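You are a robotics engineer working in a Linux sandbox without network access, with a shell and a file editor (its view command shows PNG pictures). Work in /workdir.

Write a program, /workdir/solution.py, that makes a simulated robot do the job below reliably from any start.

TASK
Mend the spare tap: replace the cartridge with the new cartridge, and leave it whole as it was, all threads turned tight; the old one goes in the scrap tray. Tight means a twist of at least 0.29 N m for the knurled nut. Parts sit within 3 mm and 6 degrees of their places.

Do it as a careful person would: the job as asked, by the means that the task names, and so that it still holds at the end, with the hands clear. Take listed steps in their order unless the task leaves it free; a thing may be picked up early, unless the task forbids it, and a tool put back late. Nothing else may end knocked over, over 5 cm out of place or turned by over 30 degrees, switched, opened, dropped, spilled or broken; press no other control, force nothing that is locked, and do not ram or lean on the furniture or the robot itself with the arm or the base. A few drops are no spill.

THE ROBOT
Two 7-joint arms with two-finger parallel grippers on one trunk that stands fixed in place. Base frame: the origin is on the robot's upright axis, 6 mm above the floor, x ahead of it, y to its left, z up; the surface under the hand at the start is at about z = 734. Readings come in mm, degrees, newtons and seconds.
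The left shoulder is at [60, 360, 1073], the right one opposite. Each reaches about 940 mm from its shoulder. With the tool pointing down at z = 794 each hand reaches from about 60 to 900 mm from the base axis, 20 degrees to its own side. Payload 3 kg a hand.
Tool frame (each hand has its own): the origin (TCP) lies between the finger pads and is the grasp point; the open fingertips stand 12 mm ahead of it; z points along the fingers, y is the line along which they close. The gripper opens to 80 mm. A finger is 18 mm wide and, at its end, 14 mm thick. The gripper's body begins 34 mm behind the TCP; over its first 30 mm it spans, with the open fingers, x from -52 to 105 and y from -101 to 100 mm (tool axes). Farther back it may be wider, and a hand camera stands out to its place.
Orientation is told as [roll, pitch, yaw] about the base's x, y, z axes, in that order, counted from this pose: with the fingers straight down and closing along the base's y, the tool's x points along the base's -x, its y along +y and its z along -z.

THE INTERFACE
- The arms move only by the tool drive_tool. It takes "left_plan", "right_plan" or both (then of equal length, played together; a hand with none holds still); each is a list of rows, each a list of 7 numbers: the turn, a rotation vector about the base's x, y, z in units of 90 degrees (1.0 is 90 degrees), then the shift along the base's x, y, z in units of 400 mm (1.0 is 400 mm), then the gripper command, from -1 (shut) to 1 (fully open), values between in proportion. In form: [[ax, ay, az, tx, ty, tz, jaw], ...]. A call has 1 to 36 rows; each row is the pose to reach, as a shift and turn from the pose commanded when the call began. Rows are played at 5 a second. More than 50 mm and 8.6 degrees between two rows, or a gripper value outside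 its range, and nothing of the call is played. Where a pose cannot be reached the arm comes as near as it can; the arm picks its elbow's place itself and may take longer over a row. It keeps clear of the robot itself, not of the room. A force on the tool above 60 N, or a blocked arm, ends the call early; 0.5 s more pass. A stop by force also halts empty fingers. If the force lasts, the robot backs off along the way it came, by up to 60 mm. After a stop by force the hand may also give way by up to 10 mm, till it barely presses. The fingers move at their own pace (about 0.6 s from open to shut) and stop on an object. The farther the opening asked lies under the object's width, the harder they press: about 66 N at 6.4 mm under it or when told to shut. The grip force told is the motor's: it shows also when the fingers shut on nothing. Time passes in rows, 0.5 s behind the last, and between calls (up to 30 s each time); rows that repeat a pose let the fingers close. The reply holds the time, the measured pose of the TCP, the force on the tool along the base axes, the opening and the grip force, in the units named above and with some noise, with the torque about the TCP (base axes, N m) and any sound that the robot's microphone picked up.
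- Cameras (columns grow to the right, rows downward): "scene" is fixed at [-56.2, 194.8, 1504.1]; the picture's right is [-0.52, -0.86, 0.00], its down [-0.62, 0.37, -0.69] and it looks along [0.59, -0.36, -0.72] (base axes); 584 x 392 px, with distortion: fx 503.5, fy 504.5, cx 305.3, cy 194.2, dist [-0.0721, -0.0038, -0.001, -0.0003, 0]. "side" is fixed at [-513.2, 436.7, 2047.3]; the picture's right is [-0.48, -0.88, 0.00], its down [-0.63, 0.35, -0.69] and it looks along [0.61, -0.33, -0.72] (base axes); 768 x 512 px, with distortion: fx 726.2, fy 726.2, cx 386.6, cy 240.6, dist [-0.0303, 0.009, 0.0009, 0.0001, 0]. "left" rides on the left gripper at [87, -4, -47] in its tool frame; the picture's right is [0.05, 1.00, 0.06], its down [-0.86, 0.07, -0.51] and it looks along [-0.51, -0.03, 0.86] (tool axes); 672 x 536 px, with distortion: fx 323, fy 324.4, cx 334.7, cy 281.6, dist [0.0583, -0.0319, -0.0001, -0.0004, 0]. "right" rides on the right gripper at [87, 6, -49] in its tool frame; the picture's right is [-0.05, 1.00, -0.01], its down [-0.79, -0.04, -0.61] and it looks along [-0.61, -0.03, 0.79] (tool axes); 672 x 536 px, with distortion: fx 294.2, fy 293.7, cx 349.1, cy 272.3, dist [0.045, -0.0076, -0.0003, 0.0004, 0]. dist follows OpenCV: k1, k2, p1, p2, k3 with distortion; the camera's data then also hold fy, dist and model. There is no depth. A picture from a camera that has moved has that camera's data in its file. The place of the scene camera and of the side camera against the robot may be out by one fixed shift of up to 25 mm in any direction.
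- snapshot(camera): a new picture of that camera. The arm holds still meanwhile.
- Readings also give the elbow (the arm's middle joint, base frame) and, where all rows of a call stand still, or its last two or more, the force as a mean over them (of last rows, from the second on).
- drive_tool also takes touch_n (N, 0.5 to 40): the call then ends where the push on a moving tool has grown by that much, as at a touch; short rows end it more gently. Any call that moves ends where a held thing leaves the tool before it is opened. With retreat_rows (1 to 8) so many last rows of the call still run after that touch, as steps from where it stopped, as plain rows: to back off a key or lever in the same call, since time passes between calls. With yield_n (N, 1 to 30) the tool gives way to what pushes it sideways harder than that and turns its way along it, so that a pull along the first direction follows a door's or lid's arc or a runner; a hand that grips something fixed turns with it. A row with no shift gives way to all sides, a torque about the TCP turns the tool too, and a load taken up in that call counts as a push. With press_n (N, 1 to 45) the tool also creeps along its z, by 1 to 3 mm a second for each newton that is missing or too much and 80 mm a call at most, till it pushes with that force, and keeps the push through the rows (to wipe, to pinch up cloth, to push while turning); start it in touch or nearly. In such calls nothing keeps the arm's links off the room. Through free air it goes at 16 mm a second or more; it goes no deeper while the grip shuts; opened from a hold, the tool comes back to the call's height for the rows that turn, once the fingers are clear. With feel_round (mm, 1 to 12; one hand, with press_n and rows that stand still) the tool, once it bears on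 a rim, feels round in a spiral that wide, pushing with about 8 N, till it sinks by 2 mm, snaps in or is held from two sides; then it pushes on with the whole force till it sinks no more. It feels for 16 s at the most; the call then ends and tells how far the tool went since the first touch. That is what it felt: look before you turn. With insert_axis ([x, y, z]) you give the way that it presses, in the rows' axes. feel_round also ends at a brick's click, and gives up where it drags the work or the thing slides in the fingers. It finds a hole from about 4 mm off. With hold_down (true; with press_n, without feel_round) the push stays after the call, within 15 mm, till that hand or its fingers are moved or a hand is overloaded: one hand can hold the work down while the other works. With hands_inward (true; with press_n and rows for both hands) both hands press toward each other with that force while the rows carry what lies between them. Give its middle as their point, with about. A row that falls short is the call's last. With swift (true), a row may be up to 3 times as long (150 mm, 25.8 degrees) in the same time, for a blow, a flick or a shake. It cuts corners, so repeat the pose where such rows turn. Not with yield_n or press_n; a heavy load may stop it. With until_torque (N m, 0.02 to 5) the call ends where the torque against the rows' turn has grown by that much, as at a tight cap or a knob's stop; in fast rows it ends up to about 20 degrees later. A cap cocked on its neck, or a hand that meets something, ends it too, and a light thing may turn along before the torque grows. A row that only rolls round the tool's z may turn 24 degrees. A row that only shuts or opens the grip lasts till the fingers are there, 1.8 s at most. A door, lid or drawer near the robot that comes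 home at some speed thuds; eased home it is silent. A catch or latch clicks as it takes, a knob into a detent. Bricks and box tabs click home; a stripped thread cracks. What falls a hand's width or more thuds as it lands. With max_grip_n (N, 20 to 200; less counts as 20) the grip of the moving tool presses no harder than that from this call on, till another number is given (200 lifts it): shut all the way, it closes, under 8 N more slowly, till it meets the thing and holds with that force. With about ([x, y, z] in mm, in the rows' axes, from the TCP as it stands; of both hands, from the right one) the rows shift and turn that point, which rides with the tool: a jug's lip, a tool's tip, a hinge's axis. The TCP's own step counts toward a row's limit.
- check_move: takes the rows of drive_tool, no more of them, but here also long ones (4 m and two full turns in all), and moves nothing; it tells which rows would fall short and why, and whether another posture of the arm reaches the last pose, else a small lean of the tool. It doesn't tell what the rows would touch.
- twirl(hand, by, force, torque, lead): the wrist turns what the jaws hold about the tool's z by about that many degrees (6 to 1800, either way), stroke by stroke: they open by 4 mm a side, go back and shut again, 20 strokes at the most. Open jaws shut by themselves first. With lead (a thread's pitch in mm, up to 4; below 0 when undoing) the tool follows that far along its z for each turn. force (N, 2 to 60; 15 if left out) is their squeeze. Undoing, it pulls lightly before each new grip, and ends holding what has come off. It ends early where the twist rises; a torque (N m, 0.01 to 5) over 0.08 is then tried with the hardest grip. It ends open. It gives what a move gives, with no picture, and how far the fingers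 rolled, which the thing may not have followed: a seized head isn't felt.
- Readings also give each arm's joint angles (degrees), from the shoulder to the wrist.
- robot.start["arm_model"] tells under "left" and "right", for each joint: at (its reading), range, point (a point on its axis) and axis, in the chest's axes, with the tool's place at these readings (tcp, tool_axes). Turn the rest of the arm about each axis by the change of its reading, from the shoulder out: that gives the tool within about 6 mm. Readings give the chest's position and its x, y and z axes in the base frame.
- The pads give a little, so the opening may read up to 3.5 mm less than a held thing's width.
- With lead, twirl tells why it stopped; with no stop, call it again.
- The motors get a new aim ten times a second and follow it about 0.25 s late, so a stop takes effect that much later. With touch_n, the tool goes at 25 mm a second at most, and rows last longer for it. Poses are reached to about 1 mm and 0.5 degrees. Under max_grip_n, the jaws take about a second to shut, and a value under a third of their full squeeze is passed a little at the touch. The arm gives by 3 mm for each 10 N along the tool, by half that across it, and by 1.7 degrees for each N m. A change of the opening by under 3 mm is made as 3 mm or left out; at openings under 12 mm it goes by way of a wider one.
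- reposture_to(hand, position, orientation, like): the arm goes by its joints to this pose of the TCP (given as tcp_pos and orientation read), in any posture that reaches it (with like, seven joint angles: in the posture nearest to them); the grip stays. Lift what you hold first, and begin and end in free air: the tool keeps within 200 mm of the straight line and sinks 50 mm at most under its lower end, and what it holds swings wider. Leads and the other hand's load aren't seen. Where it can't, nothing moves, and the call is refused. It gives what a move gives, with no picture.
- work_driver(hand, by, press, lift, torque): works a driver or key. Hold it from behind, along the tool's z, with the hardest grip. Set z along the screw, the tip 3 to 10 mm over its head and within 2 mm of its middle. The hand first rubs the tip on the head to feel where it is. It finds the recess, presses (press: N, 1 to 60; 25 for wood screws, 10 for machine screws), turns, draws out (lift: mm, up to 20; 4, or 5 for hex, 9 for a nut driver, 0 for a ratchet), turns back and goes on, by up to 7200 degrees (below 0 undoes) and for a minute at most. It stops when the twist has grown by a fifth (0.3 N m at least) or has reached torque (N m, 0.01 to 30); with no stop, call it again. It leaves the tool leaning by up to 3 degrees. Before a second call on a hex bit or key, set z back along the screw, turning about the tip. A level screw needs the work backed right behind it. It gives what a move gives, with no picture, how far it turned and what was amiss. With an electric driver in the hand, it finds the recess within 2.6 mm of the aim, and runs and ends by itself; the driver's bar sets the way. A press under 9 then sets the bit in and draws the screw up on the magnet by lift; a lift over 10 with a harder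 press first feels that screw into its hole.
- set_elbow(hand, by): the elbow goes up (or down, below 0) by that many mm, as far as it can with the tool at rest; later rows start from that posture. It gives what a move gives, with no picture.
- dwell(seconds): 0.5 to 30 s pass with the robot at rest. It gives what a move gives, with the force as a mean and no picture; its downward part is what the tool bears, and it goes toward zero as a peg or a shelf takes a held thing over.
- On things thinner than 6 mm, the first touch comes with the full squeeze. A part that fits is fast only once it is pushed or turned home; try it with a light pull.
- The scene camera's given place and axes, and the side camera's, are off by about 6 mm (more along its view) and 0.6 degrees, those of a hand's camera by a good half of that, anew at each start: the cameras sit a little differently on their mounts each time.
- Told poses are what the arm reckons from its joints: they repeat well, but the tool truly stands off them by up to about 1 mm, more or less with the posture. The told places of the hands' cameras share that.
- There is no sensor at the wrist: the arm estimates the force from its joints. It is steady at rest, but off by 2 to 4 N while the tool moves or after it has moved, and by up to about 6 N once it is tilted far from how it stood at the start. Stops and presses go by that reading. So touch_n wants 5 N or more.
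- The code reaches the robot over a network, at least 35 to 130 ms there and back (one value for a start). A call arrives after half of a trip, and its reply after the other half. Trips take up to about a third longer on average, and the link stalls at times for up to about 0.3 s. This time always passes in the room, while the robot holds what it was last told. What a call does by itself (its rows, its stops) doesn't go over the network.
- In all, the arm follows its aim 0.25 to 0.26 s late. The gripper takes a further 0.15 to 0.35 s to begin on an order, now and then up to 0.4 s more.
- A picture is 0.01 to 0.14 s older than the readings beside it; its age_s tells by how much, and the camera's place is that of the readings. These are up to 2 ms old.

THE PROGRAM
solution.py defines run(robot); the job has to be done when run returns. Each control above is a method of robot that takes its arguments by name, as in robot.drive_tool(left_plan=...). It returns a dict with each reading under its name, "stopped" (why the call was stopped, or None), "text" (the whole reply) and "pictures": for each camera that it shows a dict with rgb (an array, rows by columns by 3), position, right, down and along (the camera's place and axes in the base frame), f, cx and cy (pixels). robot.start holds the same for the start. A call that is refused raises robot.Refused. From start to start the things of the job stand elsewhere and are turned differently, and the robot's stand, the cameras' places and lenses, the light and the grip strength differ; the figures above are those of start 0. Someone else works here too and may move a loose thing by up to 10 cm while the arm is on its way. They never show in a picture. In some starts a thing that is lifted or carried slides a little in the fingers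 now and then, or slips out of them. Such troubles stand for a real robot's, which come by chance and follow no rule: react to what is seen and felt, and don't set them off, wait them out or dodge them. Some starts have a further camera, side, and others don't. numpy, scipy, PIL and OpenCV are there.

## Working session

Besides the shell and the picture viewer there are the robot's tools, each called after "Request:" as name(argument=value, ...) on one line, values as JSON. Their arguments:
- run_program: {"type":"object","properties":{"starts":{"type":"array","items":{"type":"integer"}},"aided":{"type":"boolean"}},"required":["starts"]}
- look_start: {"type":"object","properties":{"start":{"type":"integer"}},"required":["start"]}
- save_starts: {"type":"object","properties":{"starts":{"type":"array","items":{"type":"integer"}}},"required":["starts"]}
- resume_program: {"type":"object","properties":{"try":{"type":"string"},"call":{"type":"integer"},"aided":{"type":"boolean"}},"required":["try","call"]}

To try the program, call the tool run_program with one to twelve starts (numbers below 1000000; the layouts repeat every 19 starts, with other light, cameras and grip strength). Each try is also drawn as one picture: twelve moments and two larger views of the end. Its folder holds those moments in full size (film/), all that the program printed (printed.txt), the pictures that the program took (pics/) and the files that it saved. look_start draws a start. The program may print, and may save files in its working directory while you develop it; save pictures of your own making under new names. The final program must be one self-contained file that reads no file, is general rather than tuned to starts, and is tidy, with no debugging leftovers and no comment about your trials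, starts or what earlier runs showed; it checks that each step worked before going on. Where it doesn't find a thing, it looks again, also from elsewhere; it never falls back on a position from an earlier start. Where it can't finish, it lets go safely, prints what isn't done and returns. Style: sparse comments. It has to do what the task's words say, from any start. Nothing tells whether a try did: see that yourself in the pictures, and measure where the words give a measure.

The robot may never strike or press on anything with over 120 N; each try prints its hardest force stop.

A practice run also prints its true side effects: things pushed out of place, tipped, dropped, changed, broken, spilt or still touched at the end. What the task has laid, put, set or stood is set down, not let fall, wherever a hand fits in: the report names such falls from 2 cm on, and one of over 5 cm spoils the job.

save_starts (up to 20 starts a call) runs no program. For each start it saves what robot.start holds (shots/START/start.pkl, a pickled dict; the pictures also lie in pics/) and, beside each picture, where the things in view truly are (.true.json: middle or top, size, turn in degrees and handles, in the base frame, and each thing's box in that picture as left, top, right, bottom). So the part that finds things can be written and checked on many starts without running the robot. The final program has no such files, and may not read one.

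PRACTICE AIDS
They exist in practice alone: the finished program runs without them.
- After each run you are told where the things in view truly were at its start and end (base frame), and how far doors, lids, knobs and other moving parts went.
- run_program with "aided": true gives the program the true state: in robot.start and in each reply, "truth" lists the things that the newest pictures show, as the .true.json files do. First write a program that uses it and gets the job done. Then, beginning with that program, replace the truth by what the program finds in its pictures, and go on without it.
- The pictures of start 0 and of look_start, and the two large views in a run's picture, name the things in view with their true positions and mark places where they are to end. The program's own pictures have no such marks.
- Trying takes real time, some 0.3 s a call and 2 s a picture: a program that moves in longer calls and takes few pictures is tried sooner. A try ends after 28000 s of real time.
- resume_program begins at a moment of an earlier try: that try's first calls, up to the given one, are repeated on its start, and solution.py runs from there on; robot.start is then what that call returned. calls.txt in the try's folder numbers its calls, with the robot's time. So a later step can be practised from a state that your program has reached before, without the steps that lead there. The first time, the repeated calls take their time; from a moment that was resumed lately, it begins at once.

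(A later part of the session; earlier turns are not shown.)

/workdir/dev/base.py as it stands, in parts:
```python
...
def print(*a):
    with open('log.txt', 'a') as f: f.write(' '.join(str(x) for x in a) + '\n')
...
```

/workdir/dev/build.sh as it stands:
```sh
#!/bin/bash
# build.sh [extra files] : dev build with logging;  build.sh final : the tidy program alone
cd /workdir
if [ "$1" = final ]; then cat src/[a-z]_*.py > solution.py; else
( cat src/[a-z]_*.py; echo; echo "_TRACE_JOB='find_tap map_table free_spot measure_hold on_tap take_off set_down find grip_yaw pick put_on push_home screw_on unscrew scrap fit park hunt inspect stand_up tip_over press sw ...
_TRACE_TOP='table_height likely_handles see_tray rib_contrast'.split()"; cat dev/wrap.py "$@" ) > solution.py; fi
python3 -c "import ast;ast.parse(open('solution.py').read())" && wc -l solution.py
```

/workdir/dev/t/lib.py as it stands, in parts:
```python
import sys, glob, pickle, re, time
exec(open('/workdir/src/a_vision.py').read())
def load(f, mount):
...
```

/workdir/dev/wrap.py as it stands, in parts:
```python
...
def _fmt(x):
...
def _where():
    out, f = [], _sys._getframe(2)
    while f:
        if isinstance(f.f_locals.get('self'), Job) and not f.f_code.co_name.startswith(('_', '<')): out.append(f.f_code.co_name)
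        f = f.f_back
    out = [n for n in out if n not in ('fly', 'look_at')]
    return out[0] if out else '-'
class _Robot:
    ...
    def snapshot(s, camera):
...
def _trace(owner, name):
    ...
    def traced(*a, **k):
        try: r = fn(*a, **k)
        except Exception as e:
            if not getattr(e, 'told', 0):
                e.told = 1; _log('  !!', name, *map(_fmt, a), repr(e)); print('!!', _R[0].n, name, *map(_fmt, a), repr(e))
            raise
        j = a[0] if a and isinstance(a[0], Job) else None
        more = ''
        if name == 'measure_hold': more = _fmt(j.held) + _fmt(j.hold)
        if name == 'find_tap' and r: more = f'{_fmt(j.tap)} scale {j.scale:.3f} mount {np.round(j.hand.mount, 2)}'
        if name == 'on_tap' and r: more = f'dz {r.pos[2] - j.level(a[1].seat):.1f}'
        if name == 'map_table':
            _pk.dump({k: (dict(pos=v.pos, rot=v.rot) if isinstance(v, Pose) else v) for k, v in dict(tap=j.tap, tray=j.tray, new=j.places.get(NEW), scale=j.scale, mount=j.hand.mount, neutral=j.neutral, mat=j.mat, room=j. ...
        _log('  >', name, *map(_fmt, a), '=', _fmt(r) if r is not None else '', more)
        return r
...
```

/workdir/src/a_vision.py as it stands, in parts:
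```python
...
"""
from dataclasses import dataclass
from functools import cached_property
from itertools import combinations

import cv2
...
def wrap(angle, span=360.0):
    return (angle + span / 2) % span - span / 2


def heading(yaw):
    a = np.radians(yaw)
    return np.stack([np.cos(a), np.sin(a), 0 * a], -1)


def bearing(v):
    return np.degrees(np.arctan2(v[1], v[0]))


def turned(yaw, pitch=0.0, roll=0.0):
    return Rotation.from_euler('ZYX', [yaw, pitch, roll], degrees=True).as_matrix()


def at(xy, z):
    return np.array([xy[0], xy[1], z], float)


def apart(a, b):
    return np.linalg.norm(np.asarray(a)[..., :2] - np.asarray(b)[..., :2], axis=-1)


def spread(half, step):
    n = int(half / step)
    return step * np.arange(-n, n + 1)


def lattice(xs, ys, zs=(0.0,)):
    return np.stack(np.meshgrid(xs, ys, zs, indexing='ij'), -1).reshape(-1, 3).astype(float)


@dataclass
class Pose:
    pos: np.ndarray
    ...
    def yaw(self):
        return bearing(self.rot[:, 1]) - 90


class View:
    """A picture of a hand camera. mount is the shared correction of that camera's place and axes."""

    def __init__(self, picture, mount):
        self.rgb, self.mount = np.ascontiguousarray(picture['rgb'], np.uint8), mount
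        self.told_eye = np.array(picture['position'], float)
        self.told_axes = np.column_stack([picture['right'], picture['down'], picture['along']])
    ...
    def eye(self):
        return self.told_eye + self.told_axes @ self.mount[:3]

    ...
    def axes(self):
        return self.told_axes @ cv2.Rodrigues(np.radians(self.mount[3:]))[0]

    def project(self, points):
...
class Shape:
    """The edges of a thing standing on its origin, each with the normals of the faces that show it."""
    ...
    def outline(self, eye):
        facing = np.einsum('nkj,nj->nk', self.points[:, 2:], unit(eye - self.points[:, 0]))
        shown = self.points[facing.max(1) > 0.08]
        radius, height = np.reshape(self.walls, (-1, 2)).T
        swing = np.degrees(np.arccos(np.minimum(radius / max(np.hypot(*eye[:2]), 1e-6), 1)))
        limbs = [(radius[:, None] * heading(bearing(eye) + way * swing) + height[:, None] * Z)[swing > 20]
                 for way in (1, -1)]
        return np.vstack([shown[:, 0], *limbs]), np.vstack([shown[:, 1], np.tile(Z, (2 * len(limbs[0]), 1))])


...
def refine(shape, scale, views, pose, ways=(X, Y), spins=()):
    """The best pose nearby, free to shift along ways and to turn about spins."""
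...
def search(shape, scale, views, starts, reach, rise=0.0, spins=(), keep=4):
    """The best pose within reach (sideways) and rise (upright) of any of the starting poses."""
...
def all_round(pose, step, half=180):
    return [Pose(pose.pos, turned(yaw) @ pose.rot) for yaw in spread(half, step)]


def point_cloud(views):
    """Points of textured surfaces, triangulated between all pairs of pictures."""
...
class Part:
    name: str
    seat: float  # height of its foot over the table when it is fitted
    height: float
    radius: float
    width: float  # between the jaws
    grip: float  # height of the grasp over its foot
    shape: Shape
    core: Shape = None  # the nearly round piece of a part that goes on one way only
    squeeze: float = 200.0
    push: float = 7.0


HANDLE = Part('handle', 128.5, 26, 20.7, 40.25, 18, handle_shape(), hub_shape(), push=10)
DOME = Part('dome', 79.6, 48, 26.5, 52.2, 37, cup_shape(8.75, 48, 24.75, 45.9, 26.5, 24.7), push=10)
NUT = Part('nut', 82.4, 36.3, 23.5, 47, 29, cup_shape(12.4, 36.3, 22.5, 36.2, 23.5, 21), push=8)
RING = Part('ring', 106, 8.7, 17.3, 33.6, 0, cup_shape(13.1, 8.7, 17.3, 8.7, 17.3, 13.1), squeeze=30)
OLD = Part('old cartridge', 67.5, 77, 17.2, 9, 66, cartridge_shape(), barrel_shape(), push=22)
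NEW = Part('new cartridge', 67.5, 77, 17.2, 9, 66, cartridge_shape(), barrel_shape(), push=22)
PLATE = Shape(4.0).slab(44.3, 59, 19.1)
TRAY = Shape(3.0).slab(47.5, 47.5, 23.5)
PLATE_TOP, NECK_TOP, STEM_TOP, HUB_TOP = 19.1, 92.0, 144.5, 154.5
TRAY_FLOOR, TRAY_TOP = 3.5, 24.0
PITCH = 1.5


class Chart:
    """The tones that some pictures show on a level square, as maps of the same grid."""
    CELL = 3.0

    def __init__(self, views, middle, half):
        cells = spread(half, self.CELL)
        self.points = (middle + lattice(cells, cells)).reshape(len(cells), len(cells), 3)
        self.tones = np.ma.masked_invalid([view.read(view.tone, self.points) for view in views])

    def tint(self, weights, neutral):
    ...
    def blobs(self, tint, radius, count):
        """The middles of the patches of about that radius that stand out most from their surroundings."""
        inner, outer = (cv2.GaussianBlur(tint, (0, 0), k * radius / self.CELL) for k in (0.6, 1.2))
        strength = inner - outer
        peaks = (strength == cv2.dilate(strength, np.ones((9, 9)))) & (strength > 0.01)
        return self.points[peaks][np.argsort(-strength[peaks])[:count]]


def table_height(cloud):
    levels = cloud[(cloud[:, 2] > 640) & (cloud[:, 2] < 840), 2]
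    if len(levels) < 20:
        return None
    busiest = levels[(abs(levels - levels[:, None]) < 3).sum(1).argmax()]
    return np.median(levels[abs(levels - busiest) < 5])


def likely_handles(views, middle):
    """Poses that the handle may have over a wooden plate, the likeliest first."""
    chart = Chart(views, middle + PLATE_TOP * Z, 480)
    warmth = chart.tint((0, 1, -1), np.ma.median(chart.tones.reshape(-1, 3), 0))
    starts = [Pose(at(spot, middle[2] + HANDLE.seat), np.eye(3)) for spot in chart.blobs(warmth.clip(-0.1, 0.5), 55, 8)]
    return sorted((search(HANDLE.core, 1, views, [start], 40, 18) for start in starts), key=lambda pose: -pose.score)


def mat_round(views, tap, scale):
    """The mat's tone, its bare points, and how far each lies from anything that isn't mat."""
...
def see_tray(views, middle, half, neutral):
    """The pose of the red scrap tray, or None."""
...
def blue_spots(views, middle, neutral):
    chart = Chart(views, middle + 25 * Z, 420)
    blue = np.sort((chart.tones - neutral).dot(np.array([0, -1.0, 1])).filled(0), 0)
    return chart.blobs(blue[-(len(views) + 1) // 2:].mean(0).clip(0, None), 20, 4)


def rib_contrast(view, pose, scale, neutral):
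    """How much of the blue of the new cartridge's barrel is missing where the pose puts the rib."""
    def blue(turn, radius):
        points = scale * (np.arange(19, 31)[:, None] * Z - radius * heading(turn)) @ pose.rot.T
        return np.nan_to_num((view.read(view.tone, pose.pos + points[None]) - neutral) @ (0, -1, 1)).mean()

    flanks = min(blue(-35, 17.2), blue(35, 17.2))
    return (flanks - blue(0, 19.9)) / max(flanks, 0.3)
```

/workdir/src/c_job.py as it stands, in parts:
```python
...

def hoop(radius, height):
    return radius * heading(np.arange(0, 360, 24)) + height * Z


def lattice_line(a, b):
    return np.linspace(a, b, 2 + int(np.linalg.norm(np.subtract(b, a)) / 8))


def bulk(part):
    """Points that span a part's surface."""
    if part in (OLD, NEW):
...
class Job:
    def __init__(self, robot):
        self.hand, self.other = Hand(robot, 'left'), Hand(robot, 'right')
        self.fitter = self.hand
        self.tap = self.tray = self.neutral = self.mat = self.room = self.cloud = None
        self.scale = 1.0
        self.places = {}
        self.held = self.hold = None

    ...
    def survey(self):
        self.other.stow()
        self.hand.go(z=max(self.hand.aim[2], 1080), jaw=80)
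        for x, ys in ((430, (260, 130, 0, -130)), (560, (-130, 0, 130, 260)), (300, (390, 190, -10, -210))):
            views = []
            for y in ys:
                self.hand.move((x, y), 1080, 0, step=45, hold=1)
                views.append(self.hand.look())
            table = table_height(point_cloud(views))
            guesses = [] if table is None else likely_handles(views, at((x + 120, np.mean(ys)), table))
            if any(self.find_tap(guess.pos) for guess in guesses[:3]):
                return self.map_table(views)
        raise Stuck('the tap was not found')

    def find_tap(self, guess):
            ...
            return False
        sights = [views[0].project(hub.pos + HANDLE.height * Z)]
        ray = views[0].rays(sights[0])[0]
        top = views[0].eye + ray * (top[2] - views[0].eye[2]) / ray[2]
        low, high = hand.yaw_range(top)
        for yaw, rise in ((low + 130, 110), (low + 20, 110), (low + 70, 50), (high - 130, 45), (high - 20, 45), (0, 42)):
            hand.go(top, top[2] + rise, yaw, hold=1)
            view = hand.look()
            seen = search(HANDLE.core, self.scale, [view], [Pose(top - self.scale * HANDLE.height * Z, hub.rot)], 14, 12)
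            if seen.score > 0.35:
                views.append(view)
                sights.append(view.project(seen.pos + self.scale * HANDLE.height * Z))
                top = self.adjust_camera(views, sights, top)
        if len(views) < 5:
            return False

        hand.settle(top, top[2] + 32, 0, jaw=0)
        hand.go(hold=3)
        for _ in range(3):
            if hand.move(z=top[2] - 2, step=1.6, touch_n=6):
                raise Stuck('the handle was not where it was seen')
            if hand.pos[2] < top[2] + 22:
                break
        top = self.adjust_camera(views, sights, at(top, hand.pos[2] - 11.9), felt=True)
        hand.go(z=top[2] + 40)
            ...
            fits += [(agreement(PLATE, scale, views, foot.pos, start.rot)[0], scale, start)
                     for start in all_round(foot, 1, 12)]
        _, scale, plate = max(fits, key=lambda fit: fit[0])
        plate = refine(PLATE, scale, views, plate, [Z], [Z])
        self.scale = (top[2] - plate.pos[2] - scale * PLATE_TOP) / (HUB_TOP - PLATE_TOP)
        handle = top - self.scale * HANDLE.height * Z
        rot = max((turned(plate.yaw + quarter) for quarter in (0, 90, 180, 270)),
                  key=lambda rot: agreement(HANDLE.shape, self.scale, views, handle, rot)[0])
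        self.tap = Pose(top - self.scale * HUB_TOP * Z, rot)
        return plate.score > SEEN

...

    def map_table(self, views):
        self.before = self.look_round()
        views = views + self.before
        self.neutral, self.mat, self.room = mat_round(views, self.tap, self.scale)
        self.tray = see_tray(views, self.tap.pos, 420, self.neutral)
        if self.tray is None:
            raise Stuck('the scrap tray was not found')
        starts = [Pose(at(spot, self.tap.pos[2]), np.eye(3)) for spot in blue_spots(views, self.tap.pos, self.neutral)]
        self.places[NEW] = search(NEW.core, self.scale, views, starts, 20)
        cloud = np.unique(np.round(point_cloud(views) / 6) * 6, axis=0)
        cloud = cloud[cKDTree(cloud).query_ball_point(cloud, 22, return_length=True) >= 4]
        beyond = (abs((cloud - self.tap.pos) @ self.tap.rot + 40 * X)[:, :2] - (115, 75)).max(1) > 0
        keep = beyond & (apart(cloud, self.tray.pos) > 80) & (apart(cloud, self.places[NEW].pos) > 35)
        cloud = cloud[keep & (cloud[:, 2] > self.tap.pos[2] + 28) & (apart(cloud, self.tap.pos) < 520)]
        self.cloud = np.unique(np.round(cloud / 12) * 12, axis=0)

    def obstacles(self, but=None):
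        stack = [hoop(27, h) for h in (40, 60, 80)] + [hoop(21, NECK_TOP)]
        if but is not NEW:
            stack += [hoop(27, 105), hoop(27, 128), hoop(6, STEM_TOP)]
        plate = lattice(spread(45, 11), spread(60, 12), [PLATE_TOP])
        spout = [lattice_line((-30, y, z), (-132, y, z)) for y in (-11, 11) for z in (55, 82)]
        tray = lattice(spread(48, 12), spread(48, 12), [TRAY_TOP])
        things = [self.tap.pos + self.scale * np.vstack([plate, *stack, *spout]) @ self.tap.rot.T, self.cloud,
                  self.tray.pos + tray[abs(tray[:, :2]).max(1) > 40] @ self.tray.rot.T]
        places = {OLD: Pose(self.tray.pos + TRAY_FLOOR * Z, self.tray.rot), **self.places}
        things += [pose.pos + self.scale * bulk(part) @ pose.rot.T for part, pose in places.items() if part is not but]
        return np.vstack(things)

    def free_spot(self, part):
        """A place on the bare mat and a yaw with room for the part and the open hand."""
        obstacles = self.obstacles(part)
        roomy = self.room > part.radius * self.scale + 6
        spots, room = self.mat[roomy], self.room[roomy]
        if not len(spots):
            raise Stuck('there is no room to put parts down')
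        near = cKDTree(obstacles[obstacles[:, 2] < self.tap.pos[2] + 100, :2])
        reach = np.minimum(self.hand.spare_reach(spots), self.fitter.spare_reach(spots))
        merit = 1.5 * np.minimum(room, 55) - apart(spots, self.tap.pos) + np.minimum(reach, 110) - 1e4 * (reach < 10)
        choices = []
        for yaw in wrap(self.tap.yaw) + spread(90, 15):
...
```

```bash
cd /workdir && git init -q 2>/dev/null; printf 'runs\nshots\npics\nmy\nstart0\n' > .gitignore; git add -A >/dev/null 2>&1; git -c user.name=a -c user.email=a@b commit -qm "first vision pipeline" 2>&1 | tail -1
python3 - <<'EOF'
import re
p='src/a_vision.py'; s=open(p).read()
s=s.replace("from itertools import combinations\n","from itertools import chain, combinations, product\n")
s=s.replace('''        return bearing(self.rot[:, 1]) - 90
''','''        return bearing(self.rot[:, 1]) - 90

    @property
    def tilt(self):
        return angle_of(self.rot[2, 2])

    def place(self, points):
        return self.pos + points @ self.rot.T
''')
s=s.replace('''def turned(yaw''','''def angle_of(cosine):
    return np.degrees(np.arccos(np.clip(cosine, -1, 1)))


def turned(yaw''')
s=s.replace("swing = np.degrees(np.arccos(np.minimum(radius / max(np.hypot(*eye[:2]), 1e-6), 1)))","swing = angle_of(radius / max(np.hypot(*eye[:2]), 1e-6))")
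s=s.replace('''@dataclass
class Pose''','''def hoop(radius, height):
    return radius * heading(np.arange(0, 360, 22.5)) + height * Z


def string(a, b):
    return np.linspace(a, b, 2 + int(np.linalg.norm(np.subtract(b, a)) / 8))


@dataclass
class Pose''')
s=s.replace('''    push: float = 7.0

''','''    push: float = 7.0

    @property
    def middle(self):
        return min(self.height / 2, 24) * Z

    @cached_property
    def bulk(self):
        """Points that span the surface."""
        if self in CARTRIDGES:
            return np.vstack([hoop(17.5, 0), hoop(17.5, 19), hoop(17.5, 38), hoop(12, 50), hoop(6, 64), hoop(6, 77)])
        hoops = [hoop(self.radius, share * self.height) for share in (0, 0.45, 0.9)]
        return np.vstack(hoops + [hoop(0.8 * self.radius, self.height)] + [LEVER] * (self is HANDLE))

    @property
    def stances(self):
        """The pitch and roll of each way that it can rest on a table."""
        if self is HANDLE:
            return [(0, 0), (-24, 0), (3.6, 180), (-8.7, 90), (-8.7, -90)]
        return [(0, 0), (90, 0)] + [(0, 180)] * (self in (DOME, NUT))

''')
s=s.replace('''PLATE = Shape(4.0)''','''CARTRIDGES = (OLD, NEW)
LEVER = np.vstack([string((-24, y, z), (-85, y, z + 8.6)) for y in (-8, 8) for z in (17, 23.7)])
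PLATE = Shape(4.0)''')
s=s.replace('''    def __init__(self, views, middle, half):
        cells = spread(half, self.CELL)
        self.points = (middle + lattice(cells, cells)).reshape(len(cells), len(cells), 3)
        self.tones = np.ma.masked_invalid([view.read(view.tone, self.points) for view in views])
''','''    def __init__(self, views, middle, half, images=None):
        cells = spread(half, self.CELL)
        self.points = (middle + lattice(cells, cells)).reshape(len(cells), len(cells), 3)
        images = images or [view.tone for view in views]
        self.tones = np.ma.masked_invalid([view.read(image, self.points) for view, image in zip(views, images)])
''')
s=s.replace('''def rib_contrast(view, pose, scale, neutral):''','''def changed_spots(before, after, middle, known):
    """Where pairs of pictures from the same places differ, apart from the known things."""
    changes = []
    for old, new in zip(before, after):
        change = new.tone - old.tone
        change = np.clip(abs(change - np.median(change, (0, 1))).max(2) / 0.15 - 0.4, 0, 1)
        for points in known:
            cv2.fillConvexPoly(change, cv2.convexHull(new.project(points).astype(np.int32)), np.nan)
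        changes.append(change)
    chart = Chart(after, middle, 420, changes)
    votes = chart.tones.sum(0).filled(0) / (chart.tones.count(0) + 0.5)
    return chart.blobs(votes.astype(np.float32) ** 2, 22, 4)


def see_part(part, scale, views, spots):
    """The pose of a part that rests in any way near one of some spots."""
    found = []
    for stance in part.stances:
        rest = turned(0, *stance)
        height = -scale * ((part.bulk - part.middle) @ rest[2]).min()
        rots = [turned(yaw) @ rest for yaw in spread(180 * (part is HANDLE or abs(rest[2, 2]) < 0.5), 6)]
        starts = [Pose(spot + height * Z - scale * rot @ part.middle, rot) for spot in spots for rot in rots]
        found.append(search(part.shape, scale, views, starts, 20, spins=[Z] * (len(rots) > 1)))
    resting = max(found, key=lambda pose: pose.score)
    leaning = max((refine(part.shape, scale, views, pose, (X, Y, Z), (X, Y, Z)) for pose in found), key=lambda p: p.score)
    return leaning if leaning.score > 1.25 * resting.score else resting


def blueness(view, points, neutral):
    return np.nan_to_num((view.read(view.tone, points[None]) - neutral) @ (0, -1, 1)).mean()


def rib_contrast(view, pose, scale, neutral):''')
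s=s.replace('''        points = scale * (np.arange(19, 31)[:, None] * Z - radius * heading(turn)) @ pose.rot.T
        return np.nan_to_num((view.read(view.tone, pose.pos + points[None]) - neutral) @ (0, -1, 1)).mean()
''','''        return blueness(view, pose.place(scale * (np.arange(19, 31)[:, None] * Z - radius * heading(turn))), neutral)
''')
open(p,'w').write(s)
EOF
cat > src/b_hand.py <<'EOF'


class Stuck(Exception):
    """The job can't go on."""


class Mishap(Exception):
    """A step went wrong and may be tried again after a fresh look."""


PLUMB = (0.0, 0.0)
FINGERTIPS = 11.9


class Hand:
    """One arm, moved by absolute poses [x, y, z, yaw, pitch, roll]; the yaw isn't wrapped."""
    REACH = 775.0

    def __init__(self, robot, side):
        self.robot, self.side, self.reply = robot, side, robot.start
        self.sign = 1 if side == 'left' else -1
        self.shoulder = np.array([60.0, 360.0 * self.sign])
        self.mount = np.zeros(6)
        self.aim = np.zeros(6)
        self.aim = self.reached
        self.lean, self.jaw = PLUMB, min(self.opening, 80.0)
        self.sounds = ''

    def read(self, name):
        return np.array(self.reply[f'{self.side}_{name}'], float)

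    @property
    def reached(self):
        roll, pitch, yaw = self.read('orientation')
        return np.r_[self.pos, self.aim[3] + wrap(yaw - self.aim[3]), pitch, roll]

    @property
    def pos(self):
        return self.read('tcp_pos')

    @property
    def rot(self):
        return turned(*self.reached[3:])

    @property
    def yaw(self):
        return self.aim[3]

    @property
    def opening(self):
        return float(self.read('opening'))

    @property
    def push(self):
        return self.read('wrist_force')[2]

    @property
    def twist(self):
        return self.read('ft_torque')[2]

    def spare_reach(self, xy):
        return self.REACH - apart(xy, self.shoulder)

    def within_reach(self, xy, spare=0.0):
        out = np.asarray(xy)[:2] - self.shoulder
        return self.shoulder + out * min(1, (self.REACH - spare) / np.linalg.norm(out))

    def yaw_range(self, xy):
        middle = bearing(np.asarray(xy)[:2] - self.shoulder) - 47 * self.sign
        return middle - 145, middle + 145

    def nearest_yaw(self, xy, yaw):
        """The direction within the wrist's range at that place that comes nearest."""
        low, high = self.yaw_range(xy)
        return np.clip((low + high) / 2 + wrap(yaw - (low + high) / 2), low, high)

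    def can_face(self, xy, yaw):
        return abs(wrap(self.nearest_yaw(xy, yaw) - yaw)) < 0.1

    def plan(self, poses):
        spins = Rotation.from_euler('ZYX', poses[:, 3:], degrees=True) * Rotation.from_matrix(turned(*self.aim[3:]).T)
        rows = np.column_stack([spins.as_rotvec(degrees=True) / 90, (poses - self.aim)[:, :3] / 400,
                                np.full(len(poses), self.jaw / 40 - 1)])
        return {self.side + '_plan': rows.tolist()}

    def can_reach(self, tcp, yaw, lean):
        goal = np.r_[tcp, yaw, lean]
        above = np.r_[at(tcp, max(self.aim[2], tcp[2] + 150)), yaw, lean]
        poses = np.vstack([np.linspace(self.aim, above, 9)[1:], goal])
        return 'fall short' not in self.robot.check_move(**self.plan(poses))['text']

    def move(self, xy=None, z=None, yaw=None, lean=None, jaw=None, step=35.0, hold=0, **options):
        """Goes there in a straight line; False if the robot stopped short."""
        self.lean = self.lean if lean is None else lean
        self.jaw = self.jaw if jaw is None else min(jaw, 80.0)
        goal = np.r_[(self.aim if xy is None else xy)[:2], self.aim[2] if z is None else z,
                     self.yaw if yaw is None else yaw, self.lean]
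        while True:
            way = goal - self.aim
            count = int(np.ceil(max(np.linalg.norm(way[:3]) / step, abs(way[3:]).sum() / 8, 1)))
            shares = np.minimum(np.arange(1, count + hold + 1) / count, 1)[:36]
            shares = shares[shares * abs(way[3:]).sum() < 170]
            self.reply = self.robot.drive_tool(**self.plan(self.aim + shares[:, None] * way), **options)
            text = self.reply['text']
            self.sounds += ''.join(line for line in text.splitlines() if 'heard' in line)
            if self.reply['stopped'] or 'out of reach' in text:
                self.aim = self.reached
                if 'left the tool' in text:
                    raise Mishap('it slipped out of the fingers')
                return False
            self.aim = self.aim + shares[-1] * way
            if shares[-1] == 1:
                return True

    def go(self, *pose, **options):
        if not self.move(*pose, **options):
            raise Mishap(f'the {self.side} arm was stopped on its way')

    def settle(self, tcp, yaw, **options):
        """Goes to a pose in free air and takes out what the arm falls short by."""
        for _ in range(3):
            self.go(tcp, tcp[2], yaw, hold=1, **options)
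            miss = abs(self.reached - self.aim)
            if miss[:2].max() < 0.45 and miss[2] < 1 and miss[3:].max() < 0.45:
                break
            self.aim = self.reached

    def back_off(self, by, **options):
        goal = self.aim[:3] + by * turned(*self.aim[3:])[:, 2]
        return self.move(goal, goal[2], **options)

    def look(self):
        return View(self.robot.snapshot(camera=self.side)['pictures'][self.side], self.mount)

    def stow(self):
        self.move(z=max(self.aim[2], 1080))
        self.move((330, 540 * self.sign), 1150, 0, PLUMB, jaw=80, step=45)


def gripper_boxes(opening):
    """Lower and upper corners about the TCP, with x the way the hand faces and z up."""
    boxes = [((-105, -101, 34), (52, 101, 300))]
    for low, high, half_x, beside in ((-12, 4, 9, 18), (4, 18, 13, 34), (18, 34, 17, 52)):
        boxes.append(((-half_x, -opening / 2 - beside, low), (half_x, opening / 2 + beside, high)))
    return np.array(boxes, float)


def clearance(obstacles, tcps, rot, opening):
    """The least gap between the gripper and some points, for each place of the TCP."""
    local = (obstacles @ rot).astype(np.float32) - (np.atleast_2d(tcps) @ rot).astype(np.float32)[:, None]
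    boxes = gripper_boxes(opening).astype(np.float32)
    return np.min([np.maximum(low - local, local - high).max(-1).min(-1) for low, high in boxes], 0)


def gripper_bottom(ups, opening):
    """The height of the gripper's lowest corner over the TCP, for each vertical given in its axes."""
    return (gripper_boxes(opening) * np.reshape(ups, (-1, 1, 1, 3))).min(2).sum(2).min(1)
EOF
cat > src/c_bench.py <<'EOF'


class Bench:
    """What is known of the table, and the choices that follow from it."""

    def __init__(self, tap, scale):
        self.tap, self.scale = tap, scale
        self.tray = self.neutral = self.mat = self.room = None
        self.cloud = np.zeros((0, 3))
        self.places = {}

    def level(self, height):
        return self.tap.pos[2] + height * self.scale

    def seat(self, part):
        return Pose(at(self.tap.pos, self.level(part.seat)), self.tap.rot)

    def grip_height(self, part):
        return max(part.grip * self.scale, FINGERTIPS + 1.4, (STEM_TOP - part.seat) * self.scale - 30)

    def gape(self, part):
        return min(part.width * self.scale + 22, 80)

    def in_tray(self, point, half=42):
        return abs((point - self.tray.pos) @ self.tray.rot)[:2].max() < half

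    def floors(self, spot):
        """The points under a spot on which a part may rest."""
        beyond = (abs((spot - self.tap.pos) @ self.tap.rot)[:2] / self.scale - (45, 59)).max()
        heights = [TRAY_FLOOR * self.in_tray(spot)] + [PLATE_TOP] * int(beyond < 15)
        return [at(spot, self.level(height)) for height in heights]

    def note_surroundings(self, views):
        cloud = np.unique(np.round(point_cloud(views) / 6) * 6, axis=0)
        cloud = cloud[cKDTree(cloud).query_ball_point(cloud, 22, return_length=True) >= 4]
        keep = (abs((cloud - self.tap.pos) @ self.tap.rot + 40 * X)[:, :2] - (115, 75)).max(1) > 0
        keep &= (cloud[:, 2] > self.level(28)) & (apart(cloud, self.tap.pos) < 520)
        for pose, radius, height in ((self.tray, 80, 45), (self.places[NEW], 35, 100)):
            keep &= (apart(cloud, pose.pos) > radius) | (cloud[:, 2] > self.level(height))
        self.cloud = np.unique(np.round(cloud[keep] / 12) * 12, axis=0)

    def stack(self, but=None):
        """Points of the tap's body and of the parts that are on it."""
        points = [hoop(27, height) for height in (20, 40, 60, 80)] + [hoop(21, NECK_TOP)]
        points += [part.bulk + part.seat * Z for part in (HANDLE, DOME, NUT, *CARTRIDGES)
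                   if part not in self.places and part is not but]
        return self.tap.place(self.scale * np.vstack(points))

    def loose(self, but=None):
        return [pose.place(self.scale * part.bulk) for part, pose in self.places.items() if part is not but]

    def obstacles(self, but=None):
        plate = lattice(spread(45, 11), spread(60, 12), [PLATE_TOP])
        spout = [string((-30, y, z), (-132, y, z)) for y in (-11, 11) for z in (55, 82)]
        things = [self.tap.place(self.scale * np.vstack([plate, *spout])), self.stack(but), self.cloud]
        if self.tray:
            rim = lattice(spread(48, 12), spread(48, 12), [TRAY_TOP])
            things.append(self.tray.place(rim[abs(rim[:, :2]).max(1) > 40]))
            if OLD not in self.places and but is not OLD:
                things.append(self.tray.place(OLD.bulk + TRAY_FLOOR * Z))
        return np.vstack(things + self.loose(but))

    def base(self, part, hold, rot):
        """From the TCP to the point that would rest on a table under the middle of a held part."""
        return at(rot @ hold.place(self.scale * part.middle), (hold.place(self.scale * part.bulk) @ rot[2]).min())

    def free_spots(self, hands, part, hold, lean):
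        """Spots and yaws with room for a held part and the open hand, the best first."""
        obstacles, gape = self.obstacles(part), self.gape(part)
        if part is OLD and hands[0].spare_reach(self.tray.pos) > -12:
            spots = self.tray.place(lattice(spread(15, 5), spread(15, 5), [TRAY_FLOOR]))
            merit = 20 * np.minimum(hands[0].spare_reach(spots), 5) - 3 * apart(spots, self.tray.pos)
        else:
            reach = np.min([hand.spare_reach(self.mat) for hand in hands], 0)
            usable = (self.room > part.radius * self.scale + 6) & (reach > 10)
            spots = self.mat[usable]
            merit = (0.5 * np.minimum(self.room, 50) + np.minimum(reach, 90))[usable] - apart(spots, self.tap.pos)
        near, choices = cKDTree(obstacles[obstacles[:, 2] < self.level(100), :2]), []
        for yaw in np.linspace(*hands[0].yaw_range(self.tap.pos), 21)[2:-2] if len(spots) else ():
            rot = turned(yaw, *lean)
            tcps = spots - self.base(part, hold, rot)
            margin = near.query((tcps[:, None] + hold.place(self.scale * part.bulk[::2]) @ rot.T)[..., :2])[0].min(1)
            gap = np.minimum(margin, clearance(obstacles, tcps, rot, gape))
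            axis = rot @ hold.rot[:, 2]
            later = turned(bearing(axis), 50) if axis[2] < 0.5 else turned(yaw)
            later_gap = np.minimum(clearance(obstacles, tcps, later, gape), hands[-1].spare_reach(tcps + 200 * later[:, 2]))
            worth = (merit + 40 * np.minimum(gap, 12) + 10 * np.minimum(later_gap, 12) + 2 * np.minimum(margin, 25)
                     - 0.1 * abs(yaw - hands[0].yaw))
            if gap[worth.argmax()] > 1:
                choices.append((worth.max(), spots[worth.argmax()], yaw))
        return [choice[1:] for choice in sorted(choices, key=lambda choice: -choice[0])]

    def grip_yaw(self, hand, part):
        """The yaw at which to take a standing part straight from above, or None."""
        pose = self.places[part]
        if pose.tilt > 6 or hand.spare_reach(pose.pos) < 0:
            return None
        if part in CARTRIDGES:
            turns = [(quarter + off, 4 * abs(off) + 200 * (not hand.can_face(self.tap.pos, self.tap.yaw + quarter)))
                     for quarter in (0, 90, -90, 180) for off in spread(24, 12)]
        else:
            turns = [(turn, abs(turn) * (part is HANDLE)) for turn in spread(45 if part is HANDLE else 180, 15)]
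            turns += [(180 + turn, 60 + abs(turn)) for turn in spread(45, 15)]
        obstacles, choices = self.obstacles(part), []
        for turn, cost in turns:
            yaw = hand.nearest_yaw(pose.pos, pose.yaw + turn)
            gap = clearance(obstacles, pose.pos + self.grip_height(part) * Z, turned(yaw), self.gape(part))[0]
            fits = part is not HANDLE or hand.can_face(self.tap.pos, self.tap.yaw + turn)
            if gap > 1 and fits and hand.can_face(pose.pos, pose.yaw + turn):
                choices.append((25 * min(gap, 8) - cost - 0.1 * abs(wrap(turn)), yaw))
        return max(choices)[1] if choices else None

    def leaning_grasps(self, part):
        """Grasps across a part as it lies, each with the lean that brings it nearest to standing; the best first."""
        pose, gape = self.places[part], self.gape(part)
        obstacles = np.vstack([self.obstacles(part)] + [pose.place(self.scale * LEVER)] * (part is HANDLE))
        body = pose.place(self.scale * part.bulk)
        floor = self.floors(pose.pos)[0][2]
        leans = lattice(spread(60, 4), spread(32, 4))[:, :2]
        ups = np.array([turned(0, *lean)[2] for lean in leans])
        bottoms = gripper_bottom(ups, gape)
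        sides = heading(np.array([81, -81]) if part is HANDLE else spread(180, 10))
        heights = [part.grip] if part in CARTRIDGES else np.linspace(5, part.grip, 3)
        choices = []
        for turn, tip in product(spread(180, 15)[1:], spread(180, 5)[1:]):
            rot = pose.rot @ turned(turn, tip)
            if rot[2, 2] < 0.38:
                continue
            inner = ups @ rot.T @ pose.rot
            standing, lying = angle_of(inner[:, 2]), angle_of((inner @ sides.T).max(1))
            gain = np.where(standing < 20, 300 - 4 * standing, np.where(lying < 20, -3 * lying, -np.inf))
            gain -= 0.3 * abs(leans).sum(1) + 0.3 * angle_of(rot[2, 2]) + 40 * abs(rot[2, 1])
            options = []
            for height, back in product(heights, (0, 4, 8)):
                tcp = pose.place(self.scale * height * Z) + back * rot[:, 2]
                gap = tcp[2] + gripper_bottom(rot[2], gape)[0] - floor
                later = bottoms - ((body - tcp) @ rot @ ups.T).min(0)
                worth = np.where(later > 0.5, gain + 6 * np.minimum(later, 4), -np.inf)
                if gap > 0.5 and np.isfinite(worth.max()):
                    room = clearance(obstacles, tcp, rot, gape)[0]
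                    if room > 1:
                        options.append((worth.max() + 8 * min(gap, 3) + 6 * min(room, 7) - 0.3 * back ** 2,
                                        Pose(tcp, rot), tuple(leans[worth.argmax()])))
            choices += sorted(options, key=lambda option: -option[0])[:1]
        return sorted(choices, key=lambda choice: -choice[0])
EOF
git mv src/c_job.py src/d_job.py
python3 - <<'EOF'
old=open('/workdir/src/d_job.py').read()
def grab(name):
    i=old.index('    def '+name+'('); j=old.index('\n    def ',i+5); return old[i:j]
find_tap=grab('find_tap').replace('self.scale, [view], [Pose(top - self.scale * HANDLE.height * Z','1, [view], [Pose(top - HANDLE.height * Z').replace('seen.pos + self.scale * HANDLE.height','seen.pos + HANDLE.height').replace('hand.settle(top, top[2] + 32, 0, jaw=0)','hand.settle(top + 32 * Z, 0, jaw=0)').replace('11.9','FINGERTIPS').replace('self.tap = Pose(top - self.scale * HUB_TOP * Z, rot)','self.bench = Bench(Pose(top - scale * HUB_TOP * Z, rot), scale)').replace('self.scale','scale')
new='''

SEEN, SURE = 0.22, 0.33


class Job:
    def __init__(self, robot):
        self.fitter, self.helper = Hand(robot, 'left'), Hand(robot, 'right')
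        self.hand = self.fitter
        self.bench = self.before = None
        self.held = self.hold = None
        self.seats = {}

    # Getting about

    def use(self, hand):
        if hand is not self.hand:
            self.hand.stow()
            self.hand = hand

    def safe_height(self, path):
        rots = [turned(*pose[3:]) for pose in path]
        lows = [gripper_bottom(rot[2], 80)[0] for rot in rots] + [self.base(rot)[2] for rot in rots if self.held]
        least = self.bench.stack(self.held)[:, 2].max() + 14 - min(lows)
        if not self.held:
            least = max(least, self.bench.level(HUB_TOP) + 35)
        obstacles = self.bench.obstacles(self.held)
        for height in least + np.arange(0, 180, 15):
            if all(clearance(obstacles, at(pose, height), rot, 80)[0] > 8 for pose, rot in zip(path, rots)):
                break
        return height

    def fly(self, xy, yaw, z=None, lean=PLUMB, jaw=None):
        """Rises clear of everything, crosses over and then takes the given height."""
        hand, step = self.hand, 22 if self.held else 40
        goal = np.r_[at(xy, hand.aim[2]), yaw, lean]
        height = self.safe_height(np.linspace(hand.aim, goal, 12))
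        z = height if z is None else z
        if abs(goal - hand.aim).max() > 8:
            if hand.aim[2] < height - 1:
                hand.go(z=height, step=25)
            if z < height - 1:
                hand.go(xy, height, yaw, lean, jaw, step)
        hand.go(xy, z, yaw, lean, jaw, step, hold=1)

    # Looking

    def look_at(self, xy, yaw=None, z=None):
        hand = self.hand
        xy = hand.within_reach(xy, 15)
        self.fly(xy, hand.nearest_yaw(xy, hand.yaw if yaw is None else yaw), z)
        return hand.look()

    def look_round(self, xy, count, z=None):
        low, high = self.hand.yaw_range(xy)
        yaws = np.linspace(low + 25, high - 25, count)
        order = 1 if abs(yaws[0] - self.hand.yaw) < abs(yaws[-1] - self.hand.yaw) else -1
        return [self.look_at(xy, yaw, z) for yaw in yaws[::order]][::order]

    def overview(self):
        self.use(self.fitter)
        self.hand.go(z=self.bench.level(0) + 300, jaw=80)
        return self.look_round(self.bench.tap.pos, 4, self.bench.level(0) + 300)

    def sweeps(self):
        """Rows of pictures from high over the table."""
        self.hand.go(z=max(self.hand.aim[2], 1080), jaw=80)
        for x, ys in ((430, (260, 130, 0, -130)), (560, (-130, 0, 130, 260)), (300, (390, 190, -10, -210))):
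            views = []
            for y in ys:
                self.hand.move((x, y), 1080, 0, step=45, hold=1)
                views.append(self.hand.look())
            yield views

    def survey(self):
        self.helper.stow()
        for views in self.sweeps():
            table = table_height(point_cloud(views))
            ahead = np.mean([view.eye for view in views], 0) + 200 * X
            guesses = [] if table is None else likely_handles(views, at(ahead, table))
            if any(self.find_tap(guess.pos) for guess in guesses[:3]):
                return self.map_table(views)
        raise Stuck('the tap was not found')

''' + find_tap + '\n' + grab('adjust_camera') + '''
    def map_table(self, views):
        bench = self.bench
        self.before = self.overview()
        views = views + self.before
        bench.neutral, bench.mat, bench.room = mat_round(views, bench.tap, bench.scale)
        self.find_tray(chain([views], self.sweeps()))
        starts = [Pose(at(spot, bench.level(0)), np.eye(3)) for spot in blue_spots(views, bench.tap.pos, bench.neutral)]
        bench.places[NEW] = search(NEW.core, bench.scale, views, starts + [bench.tap], 20)
        bench.note_surroundings(views)

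    def find_tray(self, looks):
        for views in looks:
            tray = see_tray(views, self.bench.tap.pos, 450, self.bench.neutral)
            if tray:
                self.bench.tray = tray
                return
        raise Mishap('the scrap tray was not found')

    def tray_looks(self):
        yield [self.hand.look()]
        yield self.look_round(self.bench.tray.pos, 3)
        yield self.look_round(self.bench.tap.pos, 4, self.bench.level(0) + 300)

    def on_tap(self, part):
        """The part's pose if it is seen on the tap's axis."""
        self.use(self.fitter)
        bench, start = self.bench, self.bench.seat(part)
        start.pos[2] += 10
        for turn in (0, -50, 40):
            z = bench.level(max(part.seat + part.height + 12, STEM_TOP)) + 24
            view = self.look_at(start.pos, start.yaw + turn, z)
            pose = search(part.core if part in CARTRIDGES and turn else part.shape, bench.scale, [view], [start], 0, 14)
            if pose.score > SEEN:
                return pose
        return None

    def find(self, part):
        """Looks for a part where it was left, and then all over the table."""
        self.use(self.fitter)
        bench = self.bench
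        last = bench.places.get(part)
        pose = self.find_standing(part, last) if last and last.tilt < 25 else None
        if last and (pose is None or pose.score < SURE):
            pose = self.inspect(part, last.place(bench.scale * part.middle))
        if pose is None or pose.score < SURE:
            pose = max([self.hunt(part)] + [pose] * bool(pose), key=lambda seen: seen.score)
        if pose.score < SEEN:
            raise Mishap('it was not found')
        bench.places[part] = pose
        return pose

    def find_standing(self, part, last):
        scale, views = self.bench.scale, [self.look_at(last.pos, last.yaw)]
        floor = min(self.bench.floors(last.pos), key=lambda point: abs(point[2] - last.pos[2]))
        starts = all_round(Pose(floor, turned(last.yaw)), 30, 75 * (part is HANDLE))
        pose = search(part.core or part.shape, scale, views, starts, 18, spins=[Z] * (part is HANDLE))
        if part.core:
            whole = search(part.shape, scale, views, all_round(pose, 3), 0.5, spins=[Z], keep=8)
            return Pose(whole.pos, whole.rot, max(pose.score, whole.score))
        return pose

    def inspect(self, part, spot):
        bench, views = self.bench, self.look_round(spot, 3)
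        pose = see_part(part, bench.scale, views, bench.floors(spot))
        barrel = pose.place(bench.scale * (part.middle + hoop(8, -8)))
        blue = max(blueness(view, barrel, bench.neutral) for view in views) > 0.25
        if part in CARTRIDGES and blue != (part is NEW):
            pose.score = 0.0
        return pose

    def suspects(self, part):
        bench, views = self.bench, self.overview()
        if part is NEW:
            for some in chain([views], self.sweeps()):
                yield from blue_spots(some, bench.tap.pos, bench.neutral)[:2]
        else:
            known = [bench.stack(part), bench.seat(HANDLE).place(bench.scale * HANDLE.bulk), *bench.loose(part)]
            yield from changed_spots(self.before, views, bench.tap.pos + part.middle, known)

    def hunt(self, part):
        best = Pose(self.bench.tap.pos, np.eye(3))
        for spot in self.suspects(part):
            best = max(best, self.inspect(part, spot), key=lambda pose: pose.score)
            if best.score > SURE:
                break
        return best

    def find_rib(self):
        """Looks at the sides of the square stem in turn, till the rib faces the camera."""
        bench, pose = self.bench, self.bench.places[NEW]
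        yaws = pose.yaw + np.array([0, 90, 180, 270])
        contrasts = np.array([0.0 if self.hand.can_face(pose.pos, yaw) else 0.3 for yaw in yaws])
        for k in np.flatnonzero(contrasts == 0):
            if contrasts.max() < 0.55:
                view = self.look_at(pose.pos, yaws[k])
                seen = search(NEW.core, bench.scale, [view], [Pose(pose.pos, turned(yaws[k]))], 6)
                if seen.score < SEEN:
                    raise Mishap('it was no longer there')
                contrasts[k] = rib_contrast(view, seen, bench.scale, bench.neutral)
        bench.places[NEW] = Pose(pose.pos, turned(yaws[contrasts.argmax()]))

    # Holding

    def base(self, rot):
        return self.bench.base(self.held, self.hold, rot)

    @property
    def foot(self):
        return self.hand.pos + self.base(self.hand.rot)

    @property
    def load(self):
        return Pose(self.hand.pos + self.hand.rot @ self.hold.pos, self.hand.rot @ self.hold.rot)

    @load.setter
    def load(self, pose):
        self.hold = Pose((pose.pos - self.hand.pos) @ self.hand.rot, self.hand.rot.T @ pose.rot, pose.score)

    def gripping(self, part):
        return -3.5 < self.hand.opening - part.width * self.bench.scale < 4

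    def clamp(self, part):
        self.hand.move(jaw=0, hold=6 if part.squeeze < 200 else 4, max_grip_n=part.squeeze)
        if not self.gripping(part):
            self.hand.move(hold=5)
        if not self.gripping(part):
            raise Mishap('the fingers did not close on it')

    def grasp(self, part, pose, tcp, yaw):
        """Comes down along the fingers and takes the part."""
        hand = self.hand
        back = turned(yaw, *hand.lean)[:, 2]
        hand.settle(tcp + back * ((hand.aim[:3] - tcp) @ back), yaw, jaw=self.bench.gape(part))
        if not any(hand.move(tcp, tcp[2], yaw, step=5, touch_n=force) or np.linalg.norm(hand.pos - tcp) < 2.5
                   for force in (8, 12)):
            raise Mishap('the fingers met something')
        self.clamp(part)
        self.held, self.load = part, pose
        self.bench.places.pop(part, None)

    def measure_hold(self):
        """Sees how the held part sits in the fingers, where it may have slid."""
        part, scale = self.held, self.bench.scale
        if not self.gripping(part):
            raise Mishap('it slipped out of the fingers')
        views = [self.hand.look()]
        pose = search(part.core or part.shape, scale, views, [Pose(self.load.pos - 4 * Z, self.load.rot)], 6, 11)
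        if part.core:
            pose = search(part.shape, scale, views, all_round(pose, 1.5, 12), 0.4, 0.4, [Z])
        if pose.score > SEEN:
            self.load = pose

    def release(self):
        part, self.held = self.held, None
        self.hand.move(jaw=self.bench.gape(part), hold=4)
        self.hand.back_off(45, step=12, hold=1)

    def set_down(self, floor):
        """Lowers the held part till it rests, and lets go."""
        hand = self.hand
        hand.move(z=floor + 20 - self.base(hand.rot)[2], step=10, hold=1)
        self.measure_hold()
        for force in (6, 8, 10):
            touched = not hand.move(z=floor - 10 - self.base(hand.rot)[2], step=2.5, touch_n=force)
            if self.foot[2] < floor + 3:
                break
        if not touched or self.foot[2] > floor + 12:
            self.bench.room[apart(self.bench.mat, self.foot) < 40] = 0
            raise Mishap('it did not come to rest')
        self.bench.places[self.held] = self.load
        self.release()

    def park(self, lean=PLUMB):
        """Puts the held part down: the old cartridge in the tray, the others on the mat."""
        hand, bench = self.hand, self.bench
        hands = [hand] + [self.helper] * (self.held is OLD) + [self.fitter]
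        for _ in range(4):
            for spot, yaw in bench.free_spots(hands, self.held, self.hold, lean):
                tcp = spot - self.base(turned(yaw, *lean))
                if hand.can_reach(tcp, yaw, lean):
                    break
            else:
                raise Mishap('there is no room to put it down')
            self.fly(tcp, yaw, tcp[2] + 50, lean)
            tray = bench.tray
            if bench.in_tray(spot) and lean == PLUMB:
                self.find_tray(self.tray_looks())
            if apart(tray.pos, bench.tray.pos) < 8:
                return self.set_down(spot[2])
        raise Mishap('the tray did not stay in its place')

    def shift(self, part):
        """Takes a part as it lies and puts it down in a better place, standing if the table leaves room for that."""
        bench, hands = self.bench, [self.fitter, self.helper]
        if part is OLD and self.fitter.spare_reach(bench.tray.pos) <= -12:
            hands.reverse()
        grasps = bench.leaning_grasps(part)
        for hand in hands:
            tried = []
            for _, grip, lean in grasps:
                yaw, *slant = Rotation.from_matrix(grip.rot).as_euler('ZYX', degrees=True)
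                if (not hand.can_face(grip.pos, yaw) or hand.spare_reach(grip.place(200 * Z)) < 0
                        or any(abs(grip.rot - rot).max() < 0.15 for rot in tried)):
                    continue
                tried.append(grip.rot)
                yaw, start = hand.nearest_yaw(grip.pos, yaw), grip.place(55 * Z)
                self.use(hand)
                if hand.can_reach(grip.pos, yaw, slant) and hand.can_reach(start, yaw, slant):
                    self.fly(start, yaw, start[2], tuple(slant), bench.gape(part))
                    self.grasp(part, bench.places[part], grip.pos, yaw)
                    hand.back_off(30, step=8)
                    return self.park(lean)
        raise Mishap('neither hand can get at it')

    def pick(self, part):
        bench = self.bench
        for _ in range(6):
            if self.find(part).tilt <= 6 and part is NEW:
                self.find_rib()
            yaw = bench.grip_yaw(self.hand, part)
            if yaw is not None:
                break
            self.shift(part)
        else:
            raise Mishap('it could not be stood up')
        pose, up = bench.places[part], bench.grip_height(part) * Z
        self.fly(pose.pos, yaw, (pose.pos + up)[2] + 45, jaw=bench.gape(part))
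        pose = search(part.shape, bench.scale, [self.hand.look()], [pose], 10, spins=[Z] * bool(part.core))
        if pose.score < SEEN:
            raise Mishap('it was no longer there')
        turn = wrap(pose.yaw - yaw) * bool(part.core)
        turn = 90 * round(turn / 90) if part is NEW else turn
        self.grasp(part, Pose(pose.pos, turned(yaw + turn)), pose.pos + up, yaw)
        self.hand.back_off(30, step=10)

    # Working on the tap

    def strokes(self):
        middle = np.mean(self.hand.yaw_range(self.bench.tap.pos))
        return middle - 120, middle + 120

    def regrip(self, z, yaw):
        self.hand.go(z=z)
        self.hand.go(jaw=NUT.width * self.bench.scale + 14, hold=3)
        self.hand.go(self.bench.tap.pos, z, yaw, hold=1)
        self.clamp(NUT)

    def unscrew(self):
        """Turns the nut back under a light pull till it lifts."""
        hand, axis = self.hand, self.bench.tap.pos
        low, high = self.strokes()
        for _ in range(12):
            start = hand.pos[2]
            hand.go(axis, start + 2.5)
            for yaw in np.linspace(low, high, 5)[1:]:
                lead = PITCH * (yaw - low) / 360
                hand.go(axis, start + 2.5 + lead, yaw)
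                if hand.pos[2] > start + lead + 1.4:
                    hand.move(z=start + lead + 7, step=1.5, hold=1)
                    if hand.pos[2] > start + lead + 5:
                        return
            self.regrip(min(start + 1, hand.pos[2]), low)
        raise Mishap('it did not come loose')

    def take_off(self, part, pose):
        hand, bench = self.hand, self.bench
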